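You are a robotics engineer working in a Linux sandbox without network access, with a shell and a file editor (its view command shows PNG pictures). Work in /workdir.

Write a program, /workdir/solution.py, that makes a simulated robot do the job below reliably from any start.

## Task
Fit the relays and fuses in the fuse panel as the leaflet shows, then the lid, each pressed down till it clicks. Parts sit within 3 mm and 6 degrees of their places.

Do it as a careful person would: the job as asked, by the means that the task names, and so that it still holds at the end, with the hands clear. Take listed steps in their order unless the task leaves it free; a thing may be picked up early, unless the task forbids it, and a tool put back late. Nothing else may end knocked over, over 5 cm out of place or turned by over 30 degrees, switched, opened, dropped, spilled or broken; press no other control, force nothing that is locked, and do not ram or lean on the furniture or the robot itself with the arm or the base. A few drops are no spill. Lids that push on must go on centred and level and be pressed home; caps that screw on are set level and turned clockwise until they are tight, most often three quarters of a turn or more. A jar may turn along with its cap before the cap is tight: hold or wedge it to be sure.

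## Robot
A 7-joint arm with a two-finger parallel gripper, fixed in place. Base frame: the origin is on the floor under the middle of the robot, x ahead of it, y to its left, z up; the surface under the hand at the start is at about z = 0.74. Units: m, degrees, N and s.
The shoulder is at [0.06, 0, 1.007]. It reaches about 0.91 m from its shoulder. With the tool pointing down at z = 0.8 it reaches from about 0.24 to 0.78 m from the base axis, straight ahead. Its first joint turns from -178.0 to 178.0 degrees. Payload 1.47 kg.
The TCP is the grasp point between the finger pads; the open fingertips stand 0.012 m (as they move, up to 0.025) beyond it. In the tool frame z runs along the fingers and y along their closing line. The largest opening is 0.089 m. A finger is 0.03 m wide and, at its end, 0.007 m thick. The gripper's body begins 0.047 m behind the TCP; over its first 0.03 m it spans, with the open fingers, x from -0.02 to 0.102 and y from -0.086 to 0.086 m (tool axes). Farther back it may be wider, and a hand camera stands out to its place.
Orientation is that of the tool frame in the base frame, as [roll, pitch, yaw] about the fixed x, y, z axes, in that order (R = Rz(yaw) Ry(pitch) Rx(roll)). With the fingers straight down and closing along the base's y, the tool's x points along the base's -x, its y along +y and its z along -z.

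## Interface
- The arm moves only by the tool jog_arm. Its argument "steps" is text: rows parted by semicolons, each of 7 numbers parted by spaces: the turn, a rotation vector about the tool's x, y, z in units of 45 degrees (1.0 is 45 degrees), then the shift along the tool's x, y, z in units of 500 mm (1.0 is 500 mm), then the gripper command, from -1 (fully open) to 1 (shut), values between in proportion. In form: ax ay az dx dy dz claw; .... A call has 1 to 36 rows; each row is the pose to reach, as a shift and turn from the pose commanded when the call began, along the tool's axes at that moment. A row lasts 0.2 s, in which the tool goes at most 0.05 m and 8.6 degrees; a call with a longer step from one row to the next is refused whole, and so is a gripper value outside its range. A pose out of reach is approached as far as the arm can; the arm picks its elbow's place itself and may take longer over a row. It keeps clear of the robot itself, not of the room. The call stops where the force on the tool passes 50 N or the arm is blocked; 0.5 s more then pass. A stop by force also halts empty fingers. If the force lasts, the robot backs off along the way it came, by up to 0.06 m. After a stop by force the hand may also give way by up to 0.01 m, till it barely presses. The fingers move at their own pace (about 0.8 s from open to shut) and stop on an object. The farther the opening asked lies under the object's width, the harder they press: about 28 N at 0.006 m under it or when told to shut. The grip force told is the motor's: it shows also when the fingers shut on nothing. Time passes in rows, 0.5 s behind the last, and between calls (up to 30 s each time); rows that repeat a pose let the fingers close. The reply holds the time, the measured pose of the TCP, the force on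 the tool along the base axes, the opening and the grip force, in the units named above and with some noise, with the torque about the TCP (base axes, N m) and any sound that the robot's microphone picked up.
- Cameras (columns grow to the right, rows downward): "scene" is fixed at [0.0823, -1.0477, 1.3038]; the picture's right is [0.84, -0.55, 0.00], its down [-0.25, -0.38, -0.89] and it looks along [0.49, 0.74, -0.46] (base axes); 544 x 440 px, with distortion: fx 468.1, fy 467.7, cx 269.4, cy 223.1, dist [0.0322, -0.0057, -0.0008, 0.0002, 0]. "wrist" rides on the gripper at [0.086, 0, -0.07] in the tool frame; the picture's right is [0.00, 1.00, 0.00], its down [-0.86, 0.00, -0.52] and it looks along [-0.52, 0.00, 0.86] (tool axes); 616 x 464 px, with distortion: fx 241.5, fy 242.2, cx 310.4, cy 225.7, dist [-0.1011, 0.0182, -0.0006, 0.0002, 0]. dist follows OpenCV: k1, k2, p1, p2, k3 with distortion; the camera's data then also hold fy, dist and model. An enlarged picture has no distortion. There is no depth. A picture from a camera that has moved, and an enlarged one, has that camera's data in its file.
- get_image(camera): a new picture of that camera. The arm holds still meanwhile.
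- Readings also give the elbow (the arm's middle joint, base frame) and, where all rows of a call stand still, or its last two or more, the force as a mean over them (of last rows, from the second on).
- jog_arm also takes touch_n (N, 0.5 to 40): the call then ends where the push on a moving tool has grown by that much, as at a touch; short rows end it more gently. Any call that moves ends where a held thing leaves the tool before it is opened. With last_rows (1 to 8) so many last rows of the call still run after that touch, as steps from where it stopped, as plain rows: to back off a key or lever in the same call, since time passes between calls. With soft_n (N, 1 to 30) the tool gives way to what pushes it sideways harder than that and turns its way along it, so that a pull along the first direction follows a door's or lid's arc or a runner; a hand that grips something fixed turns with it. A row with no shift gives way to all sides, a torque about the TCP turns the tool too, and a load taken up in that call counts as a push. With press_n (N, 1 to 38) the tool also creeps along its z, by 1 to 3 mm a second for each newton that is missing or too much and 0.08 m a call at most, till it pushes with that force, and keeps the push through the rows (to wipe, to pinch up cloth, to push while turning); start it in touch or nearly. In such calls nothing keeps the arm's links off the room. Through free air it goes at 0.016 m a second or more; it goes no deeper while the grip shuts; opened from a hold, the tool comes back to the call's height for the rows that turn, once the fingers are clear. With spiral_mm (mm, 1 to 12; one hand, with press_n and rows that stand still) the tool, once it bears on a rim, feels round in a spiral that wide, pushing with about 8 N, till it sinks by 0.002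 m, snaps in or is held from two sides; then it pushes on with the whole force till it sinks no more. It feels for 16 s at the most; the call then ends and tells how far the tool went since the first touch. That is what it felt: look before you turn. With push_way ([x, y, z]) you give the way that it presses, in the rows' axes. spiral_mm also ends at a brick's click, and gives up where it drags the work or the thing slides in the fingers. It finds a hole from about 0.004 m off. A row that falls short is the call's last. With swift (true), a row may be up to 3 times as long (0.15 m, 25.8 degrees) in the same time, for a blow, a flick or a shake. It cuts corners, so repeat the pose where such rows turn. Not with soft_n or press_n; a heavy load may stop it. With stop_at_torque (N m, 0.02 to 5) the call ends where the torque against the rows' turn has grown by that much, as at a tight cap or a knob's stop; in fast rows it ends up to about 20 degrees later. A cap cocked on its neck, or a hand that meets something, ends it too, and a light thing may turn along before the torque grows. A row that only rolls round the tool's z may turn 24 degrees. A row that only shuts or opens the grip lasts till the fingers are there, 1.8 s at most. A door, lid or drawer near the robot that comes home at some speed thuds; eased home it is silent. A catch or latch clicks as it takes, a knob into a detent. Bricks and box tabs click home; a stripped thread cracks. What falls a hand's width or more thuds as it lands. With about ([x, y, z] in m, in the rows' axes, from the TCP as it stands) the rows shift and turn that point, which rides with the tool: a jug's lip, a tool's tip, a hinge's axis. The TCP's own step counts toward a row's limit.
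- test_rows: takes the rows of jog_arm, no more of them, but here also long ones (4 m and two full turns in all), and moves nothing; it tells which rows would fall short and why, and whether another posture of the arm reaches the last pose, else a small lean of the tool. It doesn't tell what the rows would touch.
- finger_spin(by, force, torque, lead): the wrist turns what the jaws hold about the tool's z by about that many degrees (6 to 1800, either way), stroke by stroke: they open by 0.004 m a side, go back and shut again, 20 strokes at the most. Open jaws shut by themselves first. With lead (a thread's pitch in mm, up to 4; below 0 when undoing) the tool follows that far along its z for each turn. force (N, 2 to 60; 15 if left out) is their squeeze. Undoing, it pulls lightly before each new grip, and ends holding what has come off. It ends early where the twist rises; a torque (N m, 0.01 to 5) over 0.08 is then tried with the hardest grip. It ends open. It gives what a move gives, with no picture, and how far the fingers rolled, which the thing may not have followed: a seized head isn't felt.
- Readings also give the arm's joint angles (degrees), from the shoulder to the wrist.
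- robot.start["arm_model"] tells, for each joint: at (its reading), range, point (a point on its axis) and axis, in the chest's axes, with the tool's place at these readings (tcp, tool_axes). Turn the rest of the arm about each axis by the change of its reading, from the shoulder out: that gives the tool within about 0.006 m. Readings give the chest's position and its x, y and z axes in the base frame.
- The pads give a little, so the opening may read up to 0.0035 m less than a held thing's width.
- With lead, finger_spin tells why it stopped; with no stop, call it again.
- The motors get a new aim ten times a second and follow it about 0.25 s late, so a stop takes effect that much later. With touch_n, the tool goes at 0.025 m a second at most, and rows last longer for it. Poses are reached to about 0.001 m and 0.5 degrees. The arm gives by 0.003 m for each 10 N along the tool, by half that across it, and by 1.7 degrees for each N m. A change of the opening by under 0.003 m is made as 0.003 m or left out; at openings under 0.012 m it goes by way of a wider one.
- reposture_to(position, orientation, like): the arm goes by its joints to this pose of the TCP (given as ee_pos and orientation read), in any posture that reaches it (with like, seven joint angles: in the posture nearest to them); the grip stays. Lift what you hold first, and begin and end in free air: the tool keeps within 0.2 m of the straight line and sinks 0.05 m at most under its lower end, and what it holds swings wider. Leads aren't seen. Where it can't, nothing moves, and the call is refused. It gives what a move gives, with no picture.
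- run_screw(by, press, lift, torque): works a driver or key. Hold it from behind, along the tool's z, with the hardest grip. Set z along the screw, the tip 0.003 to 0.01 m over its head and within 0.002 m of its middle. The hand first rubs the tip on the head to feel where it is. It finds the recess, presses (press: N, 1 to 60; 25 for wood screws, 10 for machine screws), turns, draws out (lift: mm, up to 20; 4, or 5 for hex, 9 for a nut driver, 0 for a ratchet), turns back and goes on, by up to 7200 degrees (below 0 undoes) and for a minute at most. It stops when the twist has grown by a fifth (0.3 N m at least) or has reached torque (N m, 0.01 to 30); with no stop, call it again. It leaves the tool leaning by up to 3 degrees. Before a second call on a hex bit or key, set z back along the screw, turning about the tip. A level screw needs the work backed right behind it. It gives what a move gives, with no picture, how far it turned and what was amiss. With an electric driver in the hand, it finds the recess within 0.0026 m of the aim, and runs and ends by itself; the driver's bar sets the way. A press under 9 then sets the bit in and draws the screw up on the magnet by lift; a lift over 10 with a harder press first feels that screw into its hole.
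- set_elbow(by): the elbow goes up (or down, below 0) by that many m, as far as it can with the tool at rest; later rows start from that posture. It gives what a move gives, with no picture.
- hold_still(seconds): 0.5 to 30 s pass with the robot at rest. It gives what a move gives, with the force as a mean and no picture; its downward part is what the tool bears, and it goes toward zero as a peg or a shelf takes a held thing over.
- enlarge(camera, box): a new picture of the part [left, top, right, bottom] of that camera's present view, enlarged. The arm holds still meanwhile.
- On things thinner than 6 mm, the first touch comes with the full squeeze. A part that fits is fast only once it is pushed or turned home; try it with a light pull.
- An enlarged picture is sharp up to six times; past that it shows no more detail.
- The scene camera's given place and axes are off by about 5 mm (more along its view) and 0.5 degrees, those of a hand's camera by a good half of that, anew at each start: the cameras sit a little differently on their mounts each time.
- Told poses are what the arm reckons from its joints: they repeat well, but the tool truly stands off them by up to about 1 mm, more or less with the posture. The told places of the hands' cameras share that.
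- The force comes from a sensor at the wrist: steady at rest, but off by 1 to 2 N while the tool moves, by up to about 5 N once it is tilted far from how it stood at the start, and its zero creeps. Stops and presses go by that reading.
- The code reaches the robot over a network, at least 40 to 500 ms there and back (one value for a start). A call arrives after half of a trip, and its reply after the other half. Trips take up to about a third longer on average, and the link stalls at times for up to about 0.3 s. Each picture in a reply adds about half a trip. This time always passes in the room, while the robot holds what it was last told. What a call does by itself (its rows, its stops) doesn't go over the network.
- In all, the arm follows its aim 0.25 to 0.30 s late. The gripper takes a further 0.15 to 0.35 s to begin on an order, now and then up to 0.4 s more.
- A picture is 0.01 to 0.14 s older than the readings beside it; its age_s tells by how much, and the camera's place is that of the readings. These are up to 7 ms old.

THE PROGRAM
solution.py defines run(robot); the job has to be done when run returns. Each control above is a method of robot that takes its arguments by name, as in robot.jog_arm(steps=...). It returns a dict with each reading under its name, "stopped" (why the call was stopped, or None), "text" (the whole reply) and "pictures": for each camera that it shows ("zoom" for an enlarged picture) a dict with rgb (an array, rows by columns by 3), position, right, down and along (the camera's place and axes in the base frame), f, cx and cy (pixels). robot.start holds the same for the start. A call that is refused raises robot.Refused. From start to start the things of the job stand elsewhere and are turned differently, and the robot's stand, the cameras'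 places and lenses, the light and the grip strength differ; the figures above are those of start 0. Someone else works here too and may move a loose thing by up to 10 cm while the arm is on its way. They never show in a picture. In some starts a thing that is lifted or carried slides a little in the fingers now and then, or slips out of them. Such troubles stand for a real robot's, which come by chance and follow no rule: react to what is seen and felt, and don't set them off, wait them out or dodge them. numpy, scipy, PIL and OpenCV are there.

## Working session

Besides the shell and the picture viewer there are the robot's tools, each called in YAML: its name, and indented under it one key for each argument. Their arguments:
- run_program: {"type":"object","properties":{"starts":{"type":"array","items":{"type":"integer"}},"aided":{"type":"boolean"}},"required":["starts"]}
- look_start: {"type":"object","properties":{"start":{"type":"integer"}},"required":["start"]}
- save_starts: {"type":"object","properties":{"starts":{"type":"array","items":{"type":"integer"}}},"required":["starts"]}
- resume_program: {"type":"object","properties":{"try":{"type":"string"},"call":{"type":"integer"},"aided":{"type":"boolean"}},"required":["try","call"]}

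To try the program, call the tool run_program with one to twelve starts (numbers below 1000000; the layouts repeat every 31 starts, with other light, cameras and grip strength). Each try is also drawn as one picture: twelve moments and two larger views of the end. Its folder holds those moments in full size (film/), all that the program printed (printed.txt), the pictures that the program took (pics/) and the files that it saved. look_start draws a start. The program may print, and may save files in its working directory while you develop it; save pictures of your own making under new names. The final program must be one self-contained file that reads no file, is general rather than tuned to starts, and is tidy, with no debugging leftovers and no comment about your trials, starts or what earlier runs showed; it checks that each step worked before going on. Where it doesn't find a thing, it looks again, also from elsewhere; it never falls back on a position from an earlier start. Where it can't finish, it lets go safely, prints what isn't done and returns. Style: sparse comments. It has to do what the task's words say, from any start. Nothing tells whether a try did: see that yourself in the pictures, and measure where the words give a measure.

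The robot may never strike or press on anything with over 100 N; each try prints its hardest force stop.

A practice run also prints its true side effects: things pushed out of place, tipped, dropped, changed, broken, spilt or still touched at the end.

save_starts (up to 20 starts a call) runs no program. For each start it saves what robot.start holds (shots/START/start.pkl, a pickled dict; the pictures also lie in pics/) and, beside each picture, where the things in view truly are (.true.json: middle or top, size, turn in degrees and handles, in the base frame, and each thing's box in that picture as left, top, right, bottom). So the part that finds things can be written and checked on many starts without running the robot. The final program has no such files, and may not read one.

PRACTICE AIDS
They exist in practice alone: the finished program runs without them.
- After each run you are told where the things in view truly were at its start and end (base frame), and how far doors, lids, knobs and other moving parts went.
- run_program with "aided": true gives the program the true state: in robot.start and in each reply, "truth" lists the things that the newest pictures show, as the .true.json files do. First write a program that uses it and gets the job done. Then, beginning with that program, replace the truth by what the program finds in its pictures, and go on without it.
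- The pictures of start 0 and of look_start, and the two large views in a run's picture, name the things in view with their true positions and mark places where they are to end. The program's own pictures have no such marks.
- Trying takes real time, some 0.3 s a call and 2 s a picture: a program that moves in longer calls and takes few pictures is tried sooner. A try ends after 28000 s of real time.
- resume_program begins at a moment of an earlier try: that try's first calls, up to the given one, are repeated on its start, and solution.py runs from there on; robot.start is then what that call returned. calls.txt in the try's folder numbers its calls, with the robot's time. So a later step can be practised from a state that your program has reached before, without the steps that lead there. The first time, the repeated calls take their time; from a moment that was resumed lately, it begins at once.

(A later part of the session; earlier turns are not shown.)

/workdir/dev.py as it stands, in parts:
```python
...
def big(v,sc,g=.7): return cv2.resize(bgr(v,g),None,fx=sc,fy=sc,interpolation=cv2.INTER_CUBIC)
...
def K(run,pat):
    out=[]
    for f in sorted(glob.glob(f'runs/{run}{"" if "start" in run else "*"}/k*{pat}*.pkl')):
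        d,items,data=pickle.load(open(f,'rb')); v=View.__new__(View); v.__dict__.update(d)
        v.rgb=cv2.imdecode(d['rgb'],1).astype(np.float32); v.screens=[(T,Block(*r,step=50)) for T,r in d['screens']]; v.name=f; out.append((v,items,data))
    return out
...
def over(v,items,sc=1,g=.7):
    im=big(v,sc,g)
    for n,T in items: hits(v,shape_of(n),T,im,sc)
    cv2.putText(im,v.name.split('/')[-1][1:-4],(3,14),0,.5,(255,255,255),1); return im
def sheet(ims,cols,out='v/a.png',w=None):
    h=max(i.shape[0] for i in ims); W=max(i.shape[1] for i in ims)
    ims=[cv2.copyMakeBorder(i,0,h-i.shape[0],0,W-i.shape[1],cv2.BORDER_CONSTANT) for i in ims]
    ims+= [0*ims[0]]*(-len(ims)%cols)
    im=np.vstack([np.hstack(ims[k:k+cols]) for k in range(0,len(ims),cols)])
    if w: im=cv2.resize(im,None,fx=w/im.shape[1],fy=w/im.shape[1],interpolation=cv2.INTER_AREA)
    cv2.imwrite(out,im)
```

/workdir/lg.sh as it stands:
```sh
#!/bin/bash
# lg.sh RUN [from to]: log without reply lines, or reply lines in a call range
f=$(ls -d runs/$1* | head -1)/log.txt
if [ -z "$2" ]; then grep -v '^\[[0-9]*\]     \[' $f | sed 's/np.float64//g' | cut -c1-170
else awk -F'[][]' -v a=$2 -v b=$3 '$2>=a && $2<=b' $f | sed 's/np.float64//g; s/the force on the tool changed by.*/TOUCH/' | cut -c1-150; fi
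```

```bash
cd /workdir && for r in "101 107" "123 140" "174 180" "263 278" "349 364" "406 421" "470 483" "535 547" "1138 1153"; do echo "--- $r"; ./lg.sh 017_start0 $r | cut -c1-110; done
```

```text
--- 101 107
[101]     [630.5 -19.  822.8] F [-0.1  0.1 -0.7] w 0.0279
[102]     [630.5 -18.9 822.9] F [-0.1  0.1 -0.6] w 0.0279
[103]     [631.3 -20.  818. ] F [-0.2  0.3 -0.1] w 0.0279 stopped in row 5: TOUCH
[103] touch [0. 0.] [-0.56  0.83  9.24  0.1  -0.17 -0.03]
[104]     [631.5 -20.1 818. ] F [-1.3  0.3  3.2] w 0.0279
[105]     [631.5 -20.  818. ] F [-1.7 -0.1  5.9] w 0.0279
[106]     [631.1 -20.  818.1] F [-2.2  0.1 10.1] w 0.0279
[106] pushed False [-0.76  0.83  9.34  0.1   0.53  0.07] [-2.14 -0.03 10.69]
[107]     [631.1 -19.6 821.1] F [ 0.   0.3 -0.8] w 0.0279
--- 123 140
[123]     [631.  -20.9 823.2] F [-0.1  0.2 -0.8] w 0.0279
[124]     [631.  -21.  823.1] F [-0.1  0.2 -0.8] w 0.0279
[125]     [631.2 -20.9 818. ] F [-0.3  0.4 -0.8] w 0.0279 stopped in row 5: TOUCH
[125] touch [0.  0.9] [-0.62  1.04  9.81 -0.32  0.24 -0.04]
[126]     [631.1 -20.2 816.8] F [0.7 0.9 0.6] w 0.0279
[127]     [631.3 -20.2 815.8] F [-1.3  2.4  3.7] w 0.0279
[128]     [631.3 -20.1 815.3] F [-1.2  2.   5.8] w 0.0279
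[129]     [631.3 -20.2 814.8] F [0.3 2.3 7.1] w 0.0279
[130]     [631.1 -20.2 813.1] F [0.2 2.3 7.9] w 0.0279
[131]     [631.2 -20.2 812.7] F [-1.7  2.4 11.7] w 0.0279
[132]     [631.  -20.1 812.3] F [-1.3  2.  13. ] w 0.0279
[133]     [631.1 -20.1 811.9] F [-2.8  2.2 16.1] w 0.0279
[134]     [631.2 -20.1 811.6] F [-2.1  2.5 18.4] w 0.0279
[135]     [631.3 -20.2 809.9] F [-0.1  2.2 17.3] w 0.0279
[136]     [631.2 -20.1 807.8] F [-0.9  2.  19.6] w 0.0279
[137]     [631.2 -20.  807.8] F [-1.2  1.5 22.4] w 0.0279
[138]     [631.2 -20.  807.8] F [-1.8  2.5 25.3] w 0.0279
[139]     [631.2 -19.9 807.6] F [-1.8  2.  27.7] w 0.0279 heard: snap
[139] pushed True [-1.29  0.15 -0.58 -0.12  1.44  0.01] [-1.67  1.77 28.47]
[140]     [631.6 -20.  807.6] F [ 3.   0.3 -0.8] w 0.0279
--- 174 180
[174]     [ 630.5 -101.8  823.2] F [-0.5  0.5 -0.7] w 0.0279
[175]     [ 630.5 -101.8  823.2] F [-0.4  0.5 -0.8] w 0.0279
[176]     [ 630.8 -101.8  818.7] F [-0.2  0.3 -0.1] w 0.0279 stopped in row 5: TOUCH
[176] touch [0. 0.] [-0.3   0.83  9.45  0.39 -0.07 -0.18]
[177]     [ 631.  -101.9  818.7] F [-1.7  0.7  3.2] w 0.0279
[178]     [ 631.2 -102.1  818.7] F [-1.4  0.1  5. ] w 0.0279
[179]     [ 631.2 -102.1  818.7] F [-2.1 -0.1  8.4] w 0.0279
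[179] pushed False [-0.64  0.95  9.45  0.08 -0.17 -0.27] [-1.7  -0.57  9.2 ]
[180]     [ 630.8 -102.   821.7] F [-0.5  0.5 -0.8] w 0.0279
--- 263 278
[263]     [ 628.5 -101.3  822.9] F [-0.4  0.6 -0.9] w 0.0279
[264]     [ 628.6 -101.3  823. ] F [-0.3  0.5 -0.9] w 0.0279
[265]     [ 628.7 -101.1  818.6] F [-0.4  0.5 -0.1] w 0.0279 stopped in row 5: TOUCH
[265] touch [1.4 0.9] [ 1.9   0.42  9.81 -0.19 -0.33  0.42]
[266]     [ 629.  -101.1  818.6] F [-1.4  0.8  3.1] w 0.0279
[267]     [ 630.  -100.4  817.3] F [1.4 0.6 2.9] w 0.0279
[268]     [ 629.7 -100.6  816. ] F [1.9 1.2 3.9] w 0.0279
[269]     [ 629.9 -100.5  815.1] F [0.6 1.5 6.4] w 0.0279
[270]     [ 629.7 -100.4  813.9] F [2.  1.7 7.5] w 0.0279
[271]     [ 629.7 -100.4  813.7] F [1.1 1.9 9.4] w 0.0279
[272]     [ 629.6 -100.4  812.9] F [-0.3  2.4 12.2] w 0.0279
[273]     [ 629.5 -100.4  812.4] F [-0.4  1.9 15.1] w 0.0279
[274]     [ 629.7 -100.5  812.1] F [-1.3  2.1 17.1] w 0.0279
[275]     [ 629.7 -100.5  812.1] F [-1.1  1.9 20.1] w 0.0279
[276]     [ 629.7 -100.4  812. ] F [-0.8  1.2 22.6] w 0.0279
[277]     [ 629.9 -100.5  811.7] F [-2.1  2.5 26.8] w 0.0279
[277] pushed False [ 0.07 -0.2   2.91 -0.19  0.77  0.41] [-1.77  1.97 27.69]
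[278]     [ 630.5 -100.5  811.6] F [0.5 0.5 0.1] w 0.0279
--- 349 364
[349]     [ 630.1 -183.9  822.8] F [-0.4  0.4 -0.6] w 0.0269
[350]     [ 630.  -183.9  822.7] F [-0.4  0.4 -0.6] w 0.0269
[351]     [ 630.6 -183.6  817.3] F [ 0.2  0.5 -0.8] w 0.0269 stopped in row 5: TOUCH
[351] touch [0. 0.] [-0.22 -0.8   8.29 -0.21 -0.03 -0.09]
[352]     [ 630.8 -183.6  816.8] F [-0.9  1.   2.2] w 0.0269
[353]     [ 630.6 -183.6  816.3] F [0.3 1.3 3.3] w 0.0269
[354]     [ 630.7 -183.5  815.8] F [-0.8  1.7  6. ] w 0.0269
[355]     [ 630.7 -183.8  815.4] F [-0.3  1.2  7.6] w 0.0269
[356]     [ 630.9 -183.5  813.5] F [-0.6  1.4  8.1] w 0.0269
[357]     [ 630.8 -183.5  813.2] F [-1.2  1.5 11.4] w 0.0269
[358]     [ 630.8 -183.6  812.9] F [-2.6  2.  14.4] w 0.0269
[359]     [ 630.7 -183.5  812.7] F [-2.   1.5 15.6] w 0.0269
[360]     [ 630.5 -183.7  812.3] F [-1.4  1.  17.9] w 0.0269
[361]     [ 630.6 -183.7  812. ] F [-2.9  1.6 20.9] w 0.0269
[362]     [ 630.9 -183.5  811.4] F [-2.3  1.4 23.1] w 0.0269
[363]     [ 630.5 -182.9  807.1] F [ 0.4  1.3 19.5] w 0.0269 heard: snap
[363] pushed True [-0.87 -1.26 -1.91  0.2   1.27 -0.02] [ 0.76  0.85 20.13]
[364]     [ 631. -183.  807.] F [ 3.1  0.5 -1.5] w 0.0269
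--- 406 421
[406]     [ 629.6 -143.   821.8] F [-0.2  0.6 -0.7] w 0.0279
[407]     [ 629.6 -143.   821.7] F [-0.2  0.6 -0.8] w 0.0279
[408]     [ 630.3 -142.7  815.7] F [ 0.8  0.5 -1.1] w 0.0279 stopped in row 6: TOUCH
[408] touch [0. 0.] [ 0.   -0.15  7.81  0.2   0.05  0.  ]
[409]     [ 630.4 -142.8  815.6] F [0.1 0.1 2.1] w 0.0279
[410]     [ 630.2 -142.6  815. ] F [ 0.  -0.2  4.8] w 0.0279
[411]     [ 630.3 -142.8  814.4] F [-1.   0.1  6.9] w 0.0279
[412]     [ 630.  -142.7  813.1] F [-0.6 -0.4  7.9] w 0.0279
[413]     [ 630.  -142.7  812.8] F [-0.7  0.4  9.5] w 0.0279
[414]     [ 630.4 -142.9  812.1] F [-2.3  0.9 12.9] w 0.0279
[415]     [ 630.3 -142.9  811.7] F [-2.6  0.5 15.3] w 0.0279
[416]     [ 630.1 -142.6  811.2] F [-2.5  0.2 17.6] w 0.0279
[417]     [ 630.1 -142.7  810.7] F [-3.2  1.3 20.4] w 0.0279
[418]     [ 630.1 -142.7  810.7] F [-2.   0.8 21.8] w 0.0279
[419]     [ 630.1 -142.7  810.7] F [-3.   0.6 25.9] w 0.0279
[420]     [ 630.1 -142.8  810.8] F [-1.7  0.9 27.9] w 0.0279
[420] pushed False [-0.25 -0.05  2.92  0.2   0.85  0.01] [-1.48  0.28 28.65]
[421]     [ 630.6 -142.9  810.7] F [ 3.5 -0.9 -2.1] w 0.0279
--- 470 483
[470]     [630.4 -61.9 821.8] F [-0.4  0.6 -0.6] w 0.0279
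[471]     [630.4 -61.9 821.8] F [-0.4  0.5 -0.7] w 0.0279
[472]     [631.  -62.2 816.2] F [ 0.9  0.2 -1.3] w 0.0279 stopped in row 5: TOUCH
[472] touch [0. 0.] [-0.82  0.17  8.62  0.03  0.1  -0.22]
[473]     [631.1 -62.2 816.2] F [-0.9  0.5  1.9] w 0.0279
[474]     [630.9 -62.1 815.3] F [-0.3 -0.1  4.1] w 0.0279
[475]     [630.9 -62.2 814.4] F [-0.6  0.8  6. ] w 0.0279
[476]     [631.1 -62.3 813.2] F [-0.9  0.7  7. ] w 0.0279
[477]     [631.  -62.3 813. ] F [-1.2  0.3  9.7] w 0.0279
[478]     [631.  -62.  812.3] F [-2.3  0.2 12.1] w 0.0279
[479]     [630.9 -62.  811.9] F [-1.7  0.5 13.8] w 0.0279
[480]     [630.9 -62.  811.5] F [-2.9  0.7 16.2] w 0.0279
[481]     [630.8 -62.  811. ] F [-2.4  1.  18.5] w 0.0279
[482]     [631. -62. 808.] F [-0.9  0.9 16.8] w 0.0279 heard: snap
[482] pushed True [-1.31 -0.03  0.43  0.03  1.   -0.12] [-0.51  0.36 17.52]
[483]     [631.3 -62.  807.9] F [ 2.8 -0.9 -2.8] w 0.0279
--- 535 547
[535]     [579.3 -35.5 824.4] F [-0.6  0.3 -0.6] w 0.0289
[536]     [579.1 -35.7 825.1] F [-0.6  0.2 -0.5] w 0.0289
[537]     [579.8 -35.3 818.9] F [ 0.   0.3 -0.5] w 0.0289 stopped in row 5: TOUCH
[537] touch [0. 0.] [-0.19  0.    9.56 -0.05  0.15 -0.04]
[538]     [580.  -35.3 818.8] F [-1.7  0.4  3.1] w 0.0289
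[539]     [580.2 -35.3 818.1] F [-0.7  0.9  5.3] w 0.0289
[540]     [580.2 -35.3 817.4] F [-0.9  0.4  7. ] w 0.0289
[541]     [580.  -35.4 814.8] F [0.6 1.3 5.9] w 0.0289
[542]     [580.1 -35.4 814.6] F [-1.1  1.3  9.8] w 0.0289
[543]     [579.9 -35.3 814.3] F [-0.2  0.8 10.9] w 0.0289
[544]     [580.1 -35.3 813.8] F [-1.8  1.  14.6] w 0.0289
[545]     [580.1 -35.4 813.4] F [-1.6  0.4 16.8] w 0.0289
[546]     [580.1 -35.5 809.2] F [ 0.   0.2 13.8] w 0.0289 heard: snap
[546] pushed True [-0.62  0.32 -0.14  0.15  0.35 -0.04] [ 0.58 -0.02 14.34]
[547]     [580.4 -35.6 809.1] F [ 1.7  1.6 -1.1] w 0.0289
--- 1138 1153
[1138]     [579.4 -13.9 824.6] F [-0.9  0.6 -0.9] w 0.0289
[1139]     [579.5 -13.8 824.5] F [-0.9  0.6 -0.9] w 0.0289
[1140]     [579.6 -14.8 820.4] F [-0.8  0.8 -1. ] w 0.0289 stopped in row 4: TOUCH
[1140] touch [0. 0.] [-0.07  0.79 11.53  0.06  0.13 -0.26]
[1141]     [579.6 -14.2 819.2] F [-0.1  2.5  0.7] w 0.0289
[1142]     [579.7 -14.4 817.9] F [-0.8  3.   3.4] w 0.0289
[1143]     [579.8 -14.2 817.1] F [-1.7  3.1  5.7] w 0.0289
[1144]     [579.8 -14.1 816.5] F [-0.5  3.3  7.4] w 0.0289
[1145]     [579.5 -14.4 813.9] F [-0.4  3.4  6.7] w 0.0289
[1146]     [579.5 -14.4 813.8] F [-2.1  3.4 11. ] w 0.0289
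[1147]     [579.4 -14.4 813.3] F [-2.3  2.9 13.5] w 0.0289
[1148]     [579.3 -14.3 813.1] F [-2.   2.2 14.7] w 0.0289
[1149]     [579.3 -14.3 812.5] F [-3.7  2.3 18.8] w 0.0289
[1150]     [579.4 -14.3 812.3] F [-3.8  1.7 21.7] w 0.0289
[1151]     [579.5 -14.3 812. ] F [-3.5  2.  24.4] w 0.0289
[1152]     [580.2 -14.  807.8] F [-0.5  2.  19.6] w 0.0289 heard: snap
[1152] pushed True [-1.25 -0.07 -1.06 -0.04  1.13 -0.16] [ 0.42  1.37 20.54]
[1153]     [580.4 -14.  807.9] F [ 0.8  2.9 -0.7] w 0.0289
```

```bash
cd /workdir && cp solution.py old/solution_017.py && cat > solution.py <<'EOF'
import numpy as np
def run(robot):
    s=robot.start
    print(s['ee_pos'], s['width'])
    claw=1-2*(s['width']-0.008)/0.089
    rows=lambda n:';'.join([f'0 0 0 0 0 0 {claw:.4f}']*n)
    r=robot.jog_arm(steps=rows(4),press_n=10,spiral_mm=2.5)
    print(r['text'][:900]); print(r.keys())
    r=robot.jog_arm(steps=rows(4),press_n=26,spiral_mm=1.5)
    print(r['text'][:900])
EOF
sed -n '100,116p' runs/017_start0/calls.txt | cut -c1-120
```

```text
100 248.1 s enlarge
101 249.3 s jog_arm
102 250.4 s hold_still
103 252.0 s jog_arm
104 253.0 s jog_arm
105 254.1 s jog_arm
106 255.1 s jog_arm
107 256.1 s jog_arm
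108 256.2 s enlarge
109 257.7 s jog_arm
110 257.8 s enlarge
111 259.0 s jog_arm
112 260.0 s jog_arm
113 261.1 s hold_still
114 262.5 s jog_arm
115 263.6 s jog_arm
116 264.6 s jog_arm
```

resume_program:
  try: "017_start0"
  call: 103

```text
start 0: the program ran to its end; ended at 286 s after 2 calls; force stops 0; side effects: fb relay2 is still touched; picture: runs/018_start0/film.png
truly, at the start (base frame, m): blue sixty amp fuse middle [0.715, -0.103, 0.744], turned -80.0 degrees; yellow twenty amp fuse middle [0.501, -0.2, 0.744], turned -100.0 degrees; orange forty amp fuse middle [0.739, 0.018, 0.744], turned -123.0 degrees; green thirty amp fuse middle [0.7, 0.084, 0.744], turned -114.0 degrees; yellow twenty amp fuse middle [0.469, 0.1, 0.744], turned 17.0 degrees; red fifty amp fuse middle [0.734, 0.307, 0.744], turned 115.0 degrees; green thirty amp fuse middle [0.391, 0.213, 0.744], turned -75.0 degrees; yellow twenty amp fuse middle [0.422, -0.079, 0.744], turned -36.0 degrees; orange forty amp fuse middle [0.73, -0.039, 0.744], turned -11.0 degrees; black relay middle [0.441, -0.176, 0.754], turned -94.0 degrees; white relay middle [0.424, -0.305, 0.754], turned -81.0 degrees; black relay middle [0.412, -0.567, 0.754], turned -133.0 degrees; purple relay middle [0.366, -0.405, 0.754], turned -31.0 degrees; flasher relay middle [0.564, -0.617, 0.754], turned -115.0 degrees; panel lid middle [0.708, -0.523, 0.777], turned -114.0 degrees
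truly, at the end (base frame, m): blue sixty amp fuse middle [0.715, -0.103, 0.744], turned -80.0 degrees; yellow twenty amp fuse middle [0.501, -0.2, 0.744], turned -100.0 degrees; orange forty amp fuse middle [0.739, 0.018, 0.744], turned -123.0 degrees; green thirty amp fuse middle [0.7, 0.084, 0.744], turned -114.0 degrees; yellow twenty amp fuse middle [0.469, 0.1, 0.744], turned 17.0 degrees; green thirty amp fuse middle [0.391, 0.213, 0.744], turned -75.0 degrees; yellow twenty amp fuse middle [0.422, -0.079, 0.744], turned -36.0 degrees; orange forty amp fuse middle [0.73, -0.039, 0.744], turned -11.0 degrees; black relay middle [0.441, -0.176, 0.754], turned -94.0 degrees; white relay middle [0.424, -0.305, 0.754], turned -81.0 degrees; black relay middle [0.631, -0.018, 0.786], turned -90.0 degrees; purple relay middle [0.366, -0.405, 0.754], turned -31.0 degrees; flasher relay middle [0.564, -0.617, 0.754], turned -115.0 degrees; panel lid middle [0.708, -0.523, 0.777], turned -114.0 degrees; leaflet middle [0.911, -0.076, 0.873], turned -83.0 degrees
[0.6309, -0.0199, 0.8181] 0.0279
time: 269.2
ee_pos: [0.6307, -0.0178, 0.8116]
orientation: [179.9, -0.7, -89.7]
ft_force: [0.5, 0.0, 6.8]
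mean force: [0.72, 0.8, 7.13]
moment: [-0.15, -0.07, -0.2]
width: 0.0279
grip_force: 27.5
joint angles: [12.6, 31.0, -16.1, 102.7, 10.2, 47.8, 81.5]
elbow: [0.253, 0.028, 1.232]
joints allow a turn about the tool's z of: [120.0, -300.0]
the tool went since the first touch: [-0.001, 0.0023, -0.0065]
chest position: [-0.0004, -0.0, 1.007]
chest axes: [[1.0, 0.0, 0.0002], [0.0, 1.0, 0.0], [-0.0002, 0.0, 1.0]]
dict_keys(['stopped', 'text', 'time', 'ee_pos', 'orientation', 'ft_force', 'mean force', 'moment', 'width', 'grip_force', 'joint angles', 'elbow', "joints allow a turn about the tool's z of", 'the tool went since the first touch', 'chest position', 'chest axes', 'pictures'])
time: 286.1
ee_pos: [0.6308, -0.0179, 0.8114]
orientation: [179.9, -0.7, -90.6]
ft_force: [-0.7, 0.8, 6.8]
mean force: [-0.63, -0.45, 7.38]
moment: [-0.11, 0.02, 0.03]
width: 0.0279
grip_force: 27.9
joint angles: [12.8, 31.0, -16.3, 102.8, 10.3, 47.8, 82.3]
elbow: [0.2531, 0.029, 1.2321]
joints allow a turn about the tool's z of: [120.0, -300.0]
the tool went since the first touch: [0.0001, 0.0, -0.0002]
chest position: [-0.0003, -0.0, 1.007]
chest axes: [[1.0, 0.0, 0.0002], [0.0, 1.0, 0.0], [-0.0002, 0.0, 1.0]]
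```

```bash
cd /workdir && ./lg.sh 017_start0 88 124 | cut -c1-140; ./lg.sh 017_start0 | grep -E "mount|cal" 
```

```text
[88]     [383.7 312.2 855.8] F [0.  0.1 0.3] w 0.036
[88] PLAN black seat [ 377.57  326.53  751.     -0.     -0.   -154.18] grip [377.57 326.53 784.31 152.5  -95.63  -0.  ] 0.028 0.04
[89]     [351.4 291.4 865. ] F [-0.3  0.3 -0.2] w 0.0401
[90]     [377.9 326.7 856.5] F [ 0.   0.1 -0.4] w 0.0401
[90] travel 34 drift 3.61 [ 42.2   6.2   3.6 129.4  -0.6  44.2 110.5]
[91] recheck black relay 0.988 50.3 [ 3.03 -0.91 -0.11 -0.   -0.02 -0.39] (('black', np.True_), array([213.36,   0.01,   0.33,   0.98], dtyp
[92]     [374.6 325.7 784.1] F [-0.1 -0.2 -0.8] w 0.0401
[93]     [374.8 326.3 784. ] F [ 0.   0.2 -0.4] w 0.0401
[94]     [374.7 326.3 784. ] F [-0.1  0.2 -0.3] w 0.0279
[94] took black relay 27.9 27.8 [-0.13 -0.33  0.2  -0.08  0.   -0.07]
[95]     [374.4 326.1 802.7] F [-0.1  0.2 -0.8] w 0.0279
[96]     [374.  325.7 876.2] F [ 0.   0.3 -0.6] w 0.0279
[97]     [632.3 -19.2 875.1] F [-0.1  0.4 -0.6] w 0.0279
[97] travel 17 drift 17 [ 12.6  25.6 -17.   99.6   9.2  56.1  82.6]
[98] inspect [((0.97), 31), ((0.97), 31)] [-0.12  0.13 -0.1  -0.    0.01 -0.02]
[98] drift [-0.56  0.02  0.54  0.    0.   -0.08] 0.996 216
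[98] aim [-2.01 -0.41 66.33 -0.3   0.11 -0.02]
[99]     [629.7 -18.6 822.8] F [-0.1  0.3 -0.5] w 0.0279
[100] inspect [((0.94), 29), ((0.94), 29), ((0.95), 31), ((0.78), 20)] [-0.04  0.06 -0.05 -0.    0.02  0.01]
[100] drift [-0.19  0.15  0.48  0.    0.   -0.06] 0.98 219
[100] aim [ 1.06 -0.55 14.04  0.1  -0.17 -0.03]
[101]     [630.5 -19.  822.8] F [-0.1  0.1 -0.7] w 0.0279
[102]     [630.5 -18.9 822.9] F [-0.1  0.1 -0.6] w 0.0279
[103]     [631.3 -20.  818. ] F [-0.2  0.3 -0.1] w 0.0279 stopped in row 5: TOUCH
[103] touch [0. 0.] [-0.56  0.83  9.24  0.1  -0.17 -0.03]
[104]     [631.5 -20.1 818. ] F [-1.3  0.3  3.2] w 0.0279
[105]     [631.5 -20.  818. ] F [-1.7 -0.1  5.9] w 0.0279
[106]     [631.1 -20.  818.1] F [-2.2  0.1 10.1] w 0.0279
[106] pushed False [-0.76  0.83  9.34  0.1   0.53  0.07] [-2.14 -0.03 10.69]
[107]     [631.1 -19.6 821.1] F [ 0.   0.3 -0.8] w 0.0279
[108] inspect [((0.67), 15), ((0.67), 15), ((0.7), 18), ((0.68), 21)] [-0.63 -1.76 -0.11 -9.28  0.05  0.  ]
[108] drift [-0.16  0.04  0.51  0.    0.   -0.06] 0.935 218
[108] aim [-1.19 -0.31 13.56 -9.08  0.37  0.11]
[109]     [629.8 -15.  821.8] F [-0.1  0.1 -0.9] w 0.0279
[110] inspect [((0.66), 16), ((0.53), 9), ((0.63), 13), ((0.65), 17), ((0.53), 7)] [-0.01 -0.01  0.01  0.   -0.   -0.  ]
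[110] drift [-0.27  0.1   0.41  0.    0.   -0.08] 0.959 215
[110] aim [ 0.34  0.15 14.71 -0.08 -0.12  0.07]
[111]     [629.8 -15.2 820.4] F [ 0.   0.2 -0.8] w 0.0279
[112]     [630.2 -14.2 821.3] F [ 0.   0.2 -0.9] w 0.0279
[113]     [630.2 -14.3 821.3] F [-0.   0.2 -0.8] w 0.0279
[114]     [630.7 -14.5 818.7] F [-0.2  0.2 -0.1] w 0.0279 stopped in row 4: TOUCH
[114] touch [0. 0.] [-0.5  -0.36 11.61 -0.08 -0.22  0.06]
[115]     [630.9 -14.5 818.7] F [-1.3  0.3  3.2] w 0.0279
[116]     [630.9 -14.4 818.7] F [-1.6 -0.3  6. ] w 0.0279
[117]     [630.9 -14.5 818.7] F [-2.3  0.6  9. ] w 0.0279
[117] pushed False [-0.81 -0.42 11.6  -0.18 -0.02  0.09] [-2.27  0.43  9.84]
[118]     [630.5 -14.4 821.3] F [-0.1  0.3 -0.9] w 0.0279
[119] inspect [((0.73), 18), ((0.75), 19), ((0.91), 29), ((0.9), 29)] [ 0.62  2.21  0.54 11.46 -0.01  0.02]
[119] drift [-0.21  0.21  0.36  0.    0.   -0.05] 0.967 203
[119] aim [ 0.31  1.37 13.89 11.38 -0.23  0.07]
[120]     [630.7 -20.  823.3] F [ 0.   0.3 -0.6] w 0.0279
[121] inspect [((0.95), 31), ((0.95), 31), ((0.89), 30)] [ 0.04 -0.1   0.09  0.   -0.03 -0.03]
[121] drift [-0.16  0.13  0.59  0.    0.   -0.06] 0.987 219
[121] aim [-0.    0.37 15.11  0.08  0.04 -0.03]
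[122]     [630.3 -20.6 820.8] F [-0.1  0.3 -0.7] w 0.0279
[123]     [631.  -20.9 823.2] F [-0.1  0.2 -0.8] w 0.0279
[124]     [631.  -21.  823.1] F [-0.1  0.2 -0.8] w 0.0279
[17] cal 0.973 942
[20] cal 0.918 942
[22] cal 0.985 898
[25] cal 0.964 926
[27] cal 0.981 942
[27] calibrate rms 0.0922
[27] mount [ 2.18  2.75 -0.6  -0.15  0.1  -0.21] panel [ 603.15 -101.41  775.02    0.      0.     -0.53]
```

```bash
cd /workdir && cat > solution.py <<'EOF'
import numpy as np, pickle
from scipy.spatial.transform import Rotation
def run(robot):
    s=robot.start
    claw=1-2*(s['width']-0.008)/0.089
    rows=lambda n:';'.join([f'0 0 0 0 0 0 {claw:.4f}']*n)
    R=Rotation.from_euler('xyz',s['orientation'],degrees=True).as_matrix()
    way=(R.T@[0,0,-1]).tolist()
    def p(r): print(r['time'] if 'time' in r else '',r['ee_pos'],r['orientation'],r['ft_force'],r['moment'],r['stopped'],[l for l in r['text'].split('\n') if 'heard' in l or 'went' in l or 'spiral' in l])
    p(s)
    robot.enlarge(camera='wrist',box=[205,190,415,348])
    p(robot.jog_arm(steps=rows(3),press_n=9,spiral_mm=2.0,push_way=way))
    robot.enlarge(camera='wrist',box=[205,190,415,348])
    for n in (15,22,28):
        p(robot.jog_arm(steps=rows(12),press_n=n,soft_n=1.5,push_way=way))
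    robot.enlarge(camera='wrist',box=[205,190,415,348])
EOF
```

```text
(no output)
```

resume_program:
  try: "017_start0"
  call: 187

```text
start 0: the program ran to its end; ended at 395 s after 7 calls; force stops 0; side effects: fb relay0 is still touched; picture: runs/019_start0/film.png
truly, at the start (base frame, m): blue sixty amp fuse middle [0.715, -0.103, 0.744], turned -80.0 degrees; yellow twenty amp fuse middle [0.501, -0.2, 0.744], turned -100.0 degrees; orange forty amp fuse middle [0.739, 0.018, 0.744], turned -123.0 degrees; green thirty amp fuse middle [0.7, 0.084, 0.744], turned -114.0 degrees; yellow twenty amp fuse middle [0.469, 0.1, 0.744], turned 17.0 degrees; red fifty amp fuse middle [0.734, 0.307, 0.744], turned 115.0 degrees; green thirty amp fuse middle [0.391, 0.213, 0.744], turned -75.0 degrees; yellow twenty amp fuse middle [0.422, -0.079, 0.744], turned -36.0 degrees; orange forty amp fuse middle [0.73, -0.039, 0.744], turned -11.0 degrees; black relay middle [0.441, -0.176, 0.754], turned -94.0 degrees; white relay middle [0.424, -0.305, 0.754], turned -81.0 degrees; black relay middle [0.412, -0.567, 0.754], turned -133.0 degrees; purple relay middle [0.366, -0.405, 0.754], turned -31.0 degrees; flasher relay middle [0.564, -0.617, 0.754], turned -115.0 degrees; panel lid middle [0.708, -0.523, 0.777], turned -114.0 degrees
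truly, at the end (base frame, m): blue sixty amp fuse middle [0.715, -0.103, 0.744], turned -80.0 degrees; yellow twenty amp fuse middle [0.501, -0.2, 0.744], turned -100.0 degrees; orange forty amp fuse middle [0.739, 0.018, 0.744], turned -123.0 degrees; yellow twenty amp fuse middle [0.469, 0.1, 0.744], turned 17.0 degrees; red fifty amp fuse middle [0.734, 0.307, 0.744], turned 115.0 degrees; green thirty amp fuse middle [0.391, 0.213, 0.744], turned -75.0 degrees; yellow twenty amp fuse middle [0.422, -0.079, 0.744], turned -36.0 degrees; orange forty amp fuse middle [0.73, -0.039, 0.744], turned -11.0 degrees; black relay middle [0.63, -0.099, 0.794], turned -90.0 degrees; white relay middle [0.424, -0.305, 0.754], turned -81.0 degrees; black relay middle [0.632, -0.018, 0.783], turned -90.0 degrees; purple relay middle [0.366, -0.405, 0.754], turned -31.0 degrees; flasher relay middle [0.564, -0.617, 0.754], turned -115.0 degrees; panel lid middle [0.708, -0.523, 0.777], turned -114.0 degrees; leaflet middle [0.911, -0.076, 0.873], turned -83.0 degrees
368.3 [0.6306, -0.1048, 0.82] [-179.9, 14.7, -90.7] [-0.4, 0.2, 0.0] [-0.03, -0.04, -0.02] stopped in row 4: the force on the tool changed by as much as was asked; the commanded pose now lies on the row's line, as far along as the tool got []
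385.7 [0.6296, -0.1057, 0.8198] [-179.8, 14.2, -91.8] [-0.8, -1.9, 7.8] [-0.14, 0.05, 0.01] None ['the tool went since the first touch: [-0.0018, -0.0007, -0.0001]']
388.9 [0.6298, -0.1058, 0.8198] [-179.9, 14.8, -90.5] [0.8, -0.2, 13.8] [-0.09, 0.02, 0.0] None []
391.9 [0.6298, -0.1058, 0.8198] [-179.9, 14.7, -90.5] [-2.5, 1.3, 23.9] [0.01, 0.22, 0.02] None []
394.9 [0.6298, -0.1056, 0.8197] [-180.0, 14.5, -90.6] [1.2, 0.7, 27.8] [-0.04, 0.0, 0.02] None []
```

```bash
cd /workdir && ./lg.sh 017_start0 | awk -F'[][]' '$2>=165 && $2<=266' | grep -E "inspect|touch" | cut -c1-150; cat > t12.py <<'EOF'
from dev import *
ims=[]
for v,it,d in K('017','inhand'):
    n=int(v.name.split('/k')[1][:4])
    if n in (100,108,110,121,173,181,183,193):
        a=big(v,2,.6)[250:780,330:900]
        b=over(v,[(it[0][0],d['prior'])],2,.6)[250:780,330:900]
        cv2.putText(b,str(n),(5,20),0,.7,(0,255,255),2)
        ims.append(b)
sheet(ims,4,w=2000)
EOF
python3 t12.py; ls runs/017_start0/k01*inhand* | tr '\n' ' '
```

```text
[171] inspect [((0.89), 27), ((0.89), 27), ((0.91), 30), ((0.83), 26)] [-0.05  0.03 -0.03  0.    0.02  0.  ]
[173] inspect [((0.88), 27), ((0.83), 24), ((0.78), 20), ((0.82), 26)] [-0.05  0.01 -0.   -0.    0.01  0.01]
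[176] touch [0. 0.] [-0.3   0.83  9.45  0.39 -0.07 -0.18]
[181] inspect [((0.64), 13), ((0.64), 13), ((0.7), 21)] [-0.21  2.94  0.73 14.04  0.02  0.02]
[184] inspect [((0.74), 24), ((0.77), 26), ((0.7), 16)] [ 0.18 -0.02  0.02  0.   -0.06 -0.06]
[187] touch [0. 0.] [-0.16  0.02 12.03 -0.18  0.09 -0.32]
[193] inspect [((0.49), 6), ((0.47), 4), ((0.85), 26), ((0.85), 26), ((0.62), 11)] [ -0.03  -2.82   0.07 -12.91  -0.05  -0.03]
[195] inspect [((0.86), 26), ((0.9), 28), ((0.76), 19), ((0.71), 19)] [ 0.02  0.02 -0.02  0.   -0.   -0.01]
[199] touch [0.  0.9] [ 0.13  0.79  9.33  0.12 -0.25 -0.36]
[204] inspect [((0.62), 13), ((0.62), 13), ((0.7), 20)] [-0.11  2.34  0.48 11.17  0.04  0.02]
[207] inspect [((0.73), 22), ((0.69), 19), ((0.51), 8), ((0.75), 20)] [ 0.03 -0.02  0.02  0.   -0.02  0.  ]
[210] touch [ 0.  -0.9] [ 0.44 -0.82 11.92 -0.02  0.05 -0.03]
[216] inspect [((0.48), 5), ((0.48), 5), ((0.97), 32), ((0.95), 31), ((0.97), 32)] [  0.1   -2.42   0.01 -11.27  -0.04  -0.01]
[218] inspect [((0.96), 32), ((0.96), 32), ((0.79), 20)] [ 0.02  0.02 -0.01  0.   -0.01 -0.01]
[221] touch [1.4 0. ] [ 1.27 -0.04  9.08  0.21 -0.38  0.04]
[226] inspect [((0.65), 14), ((0.65), 14), ((0.71), 19)] [ -0.69  -2.01  -0.14 -10.59  -0.03  -0.  ]
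[229] inspect [((0.62), 13), ((0.52), 9), ((0.44), 4), ((0.56), 9), ((0.56), 9)] [ 0.03 -0.01  0.    0.   -0.01  0.02]
[232] touch [-1.4  0. ] [-1.64  0.08 11.49  0.33 -0.1   0.08]
[237] inspect [((0.72), 18), ((0.7), 17), ((0.81), 23), ((0.78), 21), ((0.28), -6)] [ 0.74  1.82  0.38  9.33 -0.01 -0.03]
[239] inspect [((0.83), 24), ((0.8), 22), ((0.83), 25), ((0.72), 18)] [-0.08 -0.04  0.03  0.   -0.01  0.  ]
[242] touch [0.  1.8] [ 0.02  1.48  9.66 -0.24  0.07  0.11]
[248] inspect [((0.66), 14), ((0.66), 14), ((0.67), 21), ((0.68), 20), ((0.63), 17)] [-0.64 -1.87 -0.1  -9.76  0.02  0.05]
[250] inspect [((0.55), 9), ((0.44), 2), ((0.59), 11), ((0.48), 7), ((0.59), 11)] [-0.04 -0.01  0.01  0.   -0.03  0.  ]
[253] touch [ 0.  -1.8] [-0.38 -1.27 11.83  0.3  -0.13 -0.01]
[259] inspect [((0.64), 14), ((0.64), 14), ((0.79), 22), ((0.51), 8)] [ 0.7   1.86  0.48 10.12  0.02 -0.03]
[261] inspect [((0.86), 25), ((0.95), 31), ((0.75), 19), ((0.69), 19)] [ 0.04  0.15 -0.12 -0.   -0.01 -0.02]
[265] touch [1.4 0.9] [ 1.9   0.42  9.81 -0.19 -0.33  0.42]
runs/017_start0/k0100_inhand.pkl runs/017_start0/k0108_inhand.pkl runs/017_start0/k0110_inhand.pkl runs/017_start0/k0119_inhand.pkl runs/017_start0/k0121_inhand.pkl runs/017_start0/k0154_inhand.pkl runs/017_start0/k0156_inhand.pkl runs/017_start0/k0171_inhand.pkl runs/017_start0/k0173_inhand.pkl runs/017_start0/k0181_inhand.pkl runs/017_start0/k0184_inhand.pkl runs/017_start0/k0193_inhand.pkl runs/017_start0/k0195_inhand.pkl 
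```

View /workdir/v/a.png

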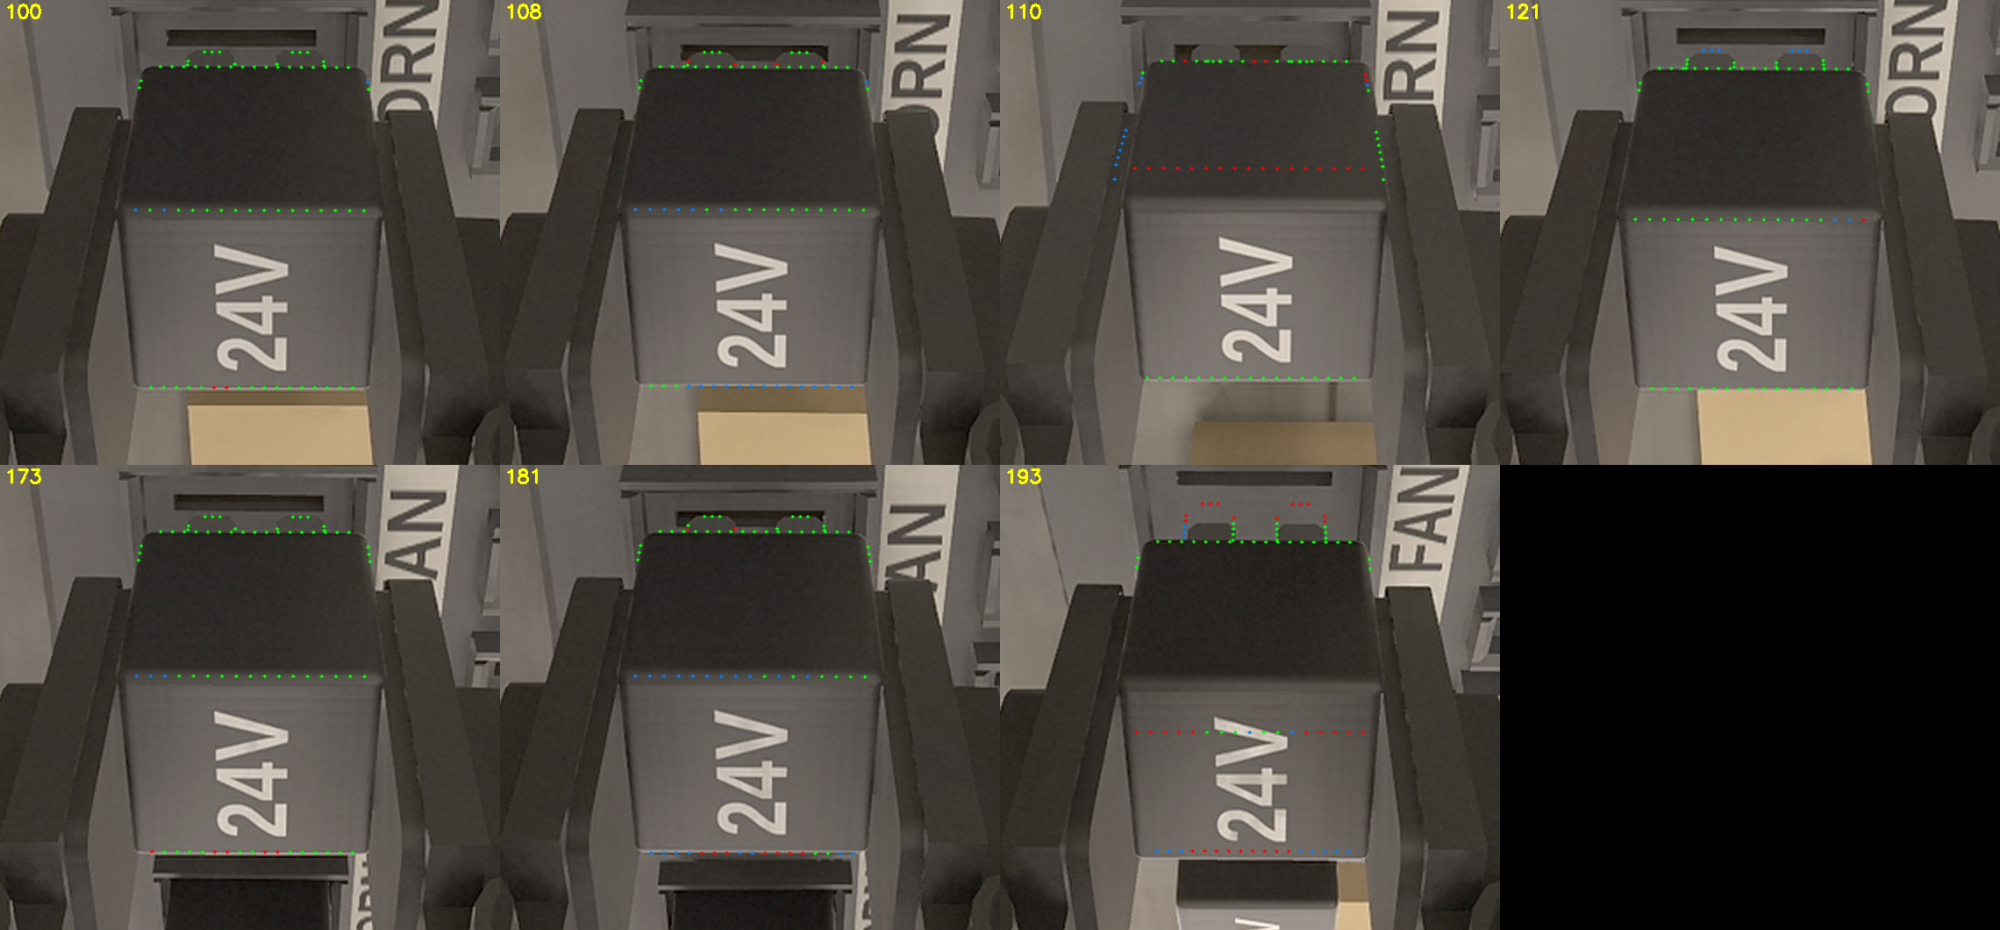

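```bash
cd /workdir && sed -i 's/for n in (15,22,28):/for n in ():/; s/press_n=9,spiral_mm=2.0/press_n=4,spiral_mm=2.5/' solution.py
```

```text
(no output)
```

resume_program:
  try: "017_start0"
  call: 502

```text
start 0: the program ran to its end; ended at 848 s after 4 calls; force stops 0; side effects: fb fuse7 is still touched; picture: runs/020_start0/film.png
truly, at the start (base frame, m): blue sixty amp fuse middle [0.715, -0.103, 0.744], turned -80.0 degrees; yellow twenty amp fuse middle [0.501, -0.2, 0.744], turned -100.0 degrees; orange forty amp fuse middle [0.739, 0.018, 0.744], turned -123.0 degrees; green thirty amp fuse middle [0.7, 0.084, 0.744], turned -114.0 degrees; yellow twenty amp fuse middle [0.469, 0.1, 0.744], turned 17.0 degrees; red fifty amp fuse middle [0.734, 0.307, 0.744], turned 115.0 degrees; green thirty amp fuse middle [0.391, 0.213, 0.744], turned -75.0 degrees; yellow twenty amp fuse middle [0.422, -0.079, 0.744], turned -36.0 degrees; orange forty amp fuse middle [0.73, -0.039, 0.744], turned -11.0 degrees; black relay middle [0.441, -0.176, 0.754], turned -94.0 degrees; white relay middle [0.424, -0.305, 0.754], turned -81.0 degrees; black relay middle [0.412, -0.567, 0.754], turned -133.0 degrees; purple relay middle [0.366, -0.405, 0.754], turned -31.0 degrees; flasher relay middle [0.564, -0.617, 0.754], turned -115.0 degrees; panel lid middle [0.708, -0.523, 0.777], turned -114.0 degrees
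truly, at the end (base frame, m): blue sixty amp fuse middle [0.715, -0.103, 0.744], turned -80.0 degrees; yellow twenty amp fuse middle [0.501, -0.2, 0.744], turned -100.0 degrees; orange forty amp fuse middle [0.739, 0.018, 0.744], turned -123.0 degrees; yellow twenty amp fuse middle [0.469, 0.1, 0.744], turned 17.0 degrees; red fifty amp fuse middle [0.734, 0.307, 0.744], turned 115.0 degrees; green thirty amp fuse middle [0.391, 0.213, 0.744], turned -75.0 degrees; yellow twenty amp fuse middle [0.549, 0.207, 0.762], turned -91.0 degrees; orange forty amp fuse middle [0.73, -0.039, 0.744], turned -11.0 degrees; black relay middle [0.632, -0.1, 0.782], turned -90.0 degrees; white relay middle [0.632, -0.059, 0.783], turned -90.0 degrees; black relay middle [0.632, -0.018, 0.783], turned -90.0 degrees; purple relay middle [0.632, -0.141, 0.782], turned -90.0 degrees; flasher relay middle [0.632, -0.182, 0.785], turned -90.0 degrees; panel lid middle [0.708, -0.523, 0.777], turned -114.0 degrees; leaflet middle [0.911, -0.076, 0.873], turned -83.0 degrees
842.5 [0.5503, 0.1807, 0.7924] [-179.6, -67.5, 89.1] [-0.1, -0.3, 0.3] [0.01, 0.0, -0.02] stopped in row 4: the force on the tool changed by as much as was asked; the commanded pose now lies on the row's line, as far along as the tool got []
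847.7 [0.5499, 0.1798, 0.7805] [180.0, -67.8, 88.8] [-0.4, -0.1, 0.6] [-0.01, 0.0, -0.02] stopped in row 3: it sank and bears again, or is held from two sides; the commanded pose is now the measured one ['the tool went since the first touch: [-0.0009, -0.0011, -0.0118]']
```

```bash
cd /workdir && sed -i 's/for n in ():/for n in (15,22,28):/; s/press_n=4,spiral_mm=2.5/press_n=9,spiral_mm=2.5/' solution.py
```

```text
(no output)
```

resume_program:
  try: "017_start0"
  call: 408

```text
start 0: the program ran to its end; ended at 719 s after 7 calls; force stops 0; side effects: fb relay3 is still touched; picture: runs/021_start0/film.png
truly, at the start (base frame, m): blue sixty amp fuse middle [0.715, -0.103, 0.744], turned -80.0 degrees; yellow twenty amp fuse middle [0.501, -0.2, 0.744], turned -100.0 degrees; orange forty amp fuse middle [0.739, 0.018, 0.744], turned -123.0 degrees; green thirty amp fuse middle [0.7, 0.084, 0.744], turned -114.0 degrees; yellow twenty amp fuse middle [0.469, 0.1, 0.744], turned 17.0 degrees; red fifty amp fuse middle [0.734, 0.307, 0.744], turned 115.0 degrees; green thirty amp fuse middle [0.391, 0.213, 0.744], turned -75.0 degrees; yellow twenty amp fuse middle [0.422, -0.079, 0.744], turned -36.0 degrees; orange forty amp fuse middle [0.73, -0.039, 0.744], turned -11.0 degrees; black relay middle [0.441, -0.176, 0.754], turned -94.0 degrees; white relay middle [0.424, -0.305, 0.754], turned -81.0 degrees; black relay middle [0.412, -0.567, 0.754], turned -133.0 degrees; purple relay middle [0.366, -0.405, 0.754], turned -31.0 degrees; flasher relay middle [0.564, -0.617, 0.754], turned -115.0 degrees; panel lid middle [0.708, -0.523, 0.777], turned -114.0 degrees
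truly, at the end (base frame, m): blue sixty amp fuse middle [0.715, -0.103, 0.744], turned -80.0 degrees; yellow twenty amp fuse middle [0.501, -0.2, 0.744], turned -100.0 degrees; orange forty amp fuse middle [0.739, 0.018, 0.744], turned -123.0 degrees; green thirty amp fuse middle [0.7, 0.084, 0.744], turned -114.0 degrees; yellow twenty amp fuse middle [0.469, 0.1, 0.744], turned 17.0 degrees; red fifty amp fuse middle [0.734, 0.307, 0.744], turned 115.0 degrees; green thirty amp fuse middle [0.391, 0.213, 0.744], turned -75.0 degrees; yellow twenty amp fuse middle [0.422, -0.079, 0.744], turned -36.0 degrees; orange forty amp fuse middle [0.73, -0.039, 0.744], turned -11.0 degrees; black relay middle [0.632, -0.1, 0.782], turned -90.0 degrees; white relay middle [0.424, -0.305, 0.754], turned -81.0 degrees; black relay middle [0.632, -0.018, 0.783], turned -90.0 degrees; purple relay middle [0.632, -0.141, 0.782], turned -90.0 degrees; flasher relay middle [0.632, -0.182, 0.785], turned -90.0 degrees; panel lid middle [0.708, -0.523, 0.777], turned -114.0 degrees; leaflet middle [0.911, -0.076, 0.873], turned -83.0 degrees
692.0 [0.6301, -0.1427, 0.8156] [-179.9, -0.5, -90.5] [0.8, 0.5, -1.1] [-0.11, -0.11, 0.03] stopped in row 6: the force on the tool changed by as much as was asked; the commanded pose now lies on the row's line, as far along as the tool got []
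709.4 [0.6304, -0.1425, 0.8109] [-179.5, -0.8, -90.4] [1.0, -4.4, 8.7] [-0.2, 0.04, -0.17] None ['the tool went since the first touch: [0.0, 0.0002, -0.004]']
712.6 [0.6306, -0.1426, 0.8108] [-179.6, -0.7, -90.2] [-1.5, 0.0, 14.9] [-0.08, 0.0, -0.09] None []
715.6 [0.6304, -0.1427, 0.8107] [-179.1, -0.6, -90.0] [-0.6, 0.0, 22.2] [0.0, 0.17, -0.16] None []
718.6 [0.6304, -0.1426, 0.808] [-178.7, -0.7, -89.9] [3.2, -0.6, 20.3] [-0.26, -0.32, -0.13] None ['heard: snap']
```

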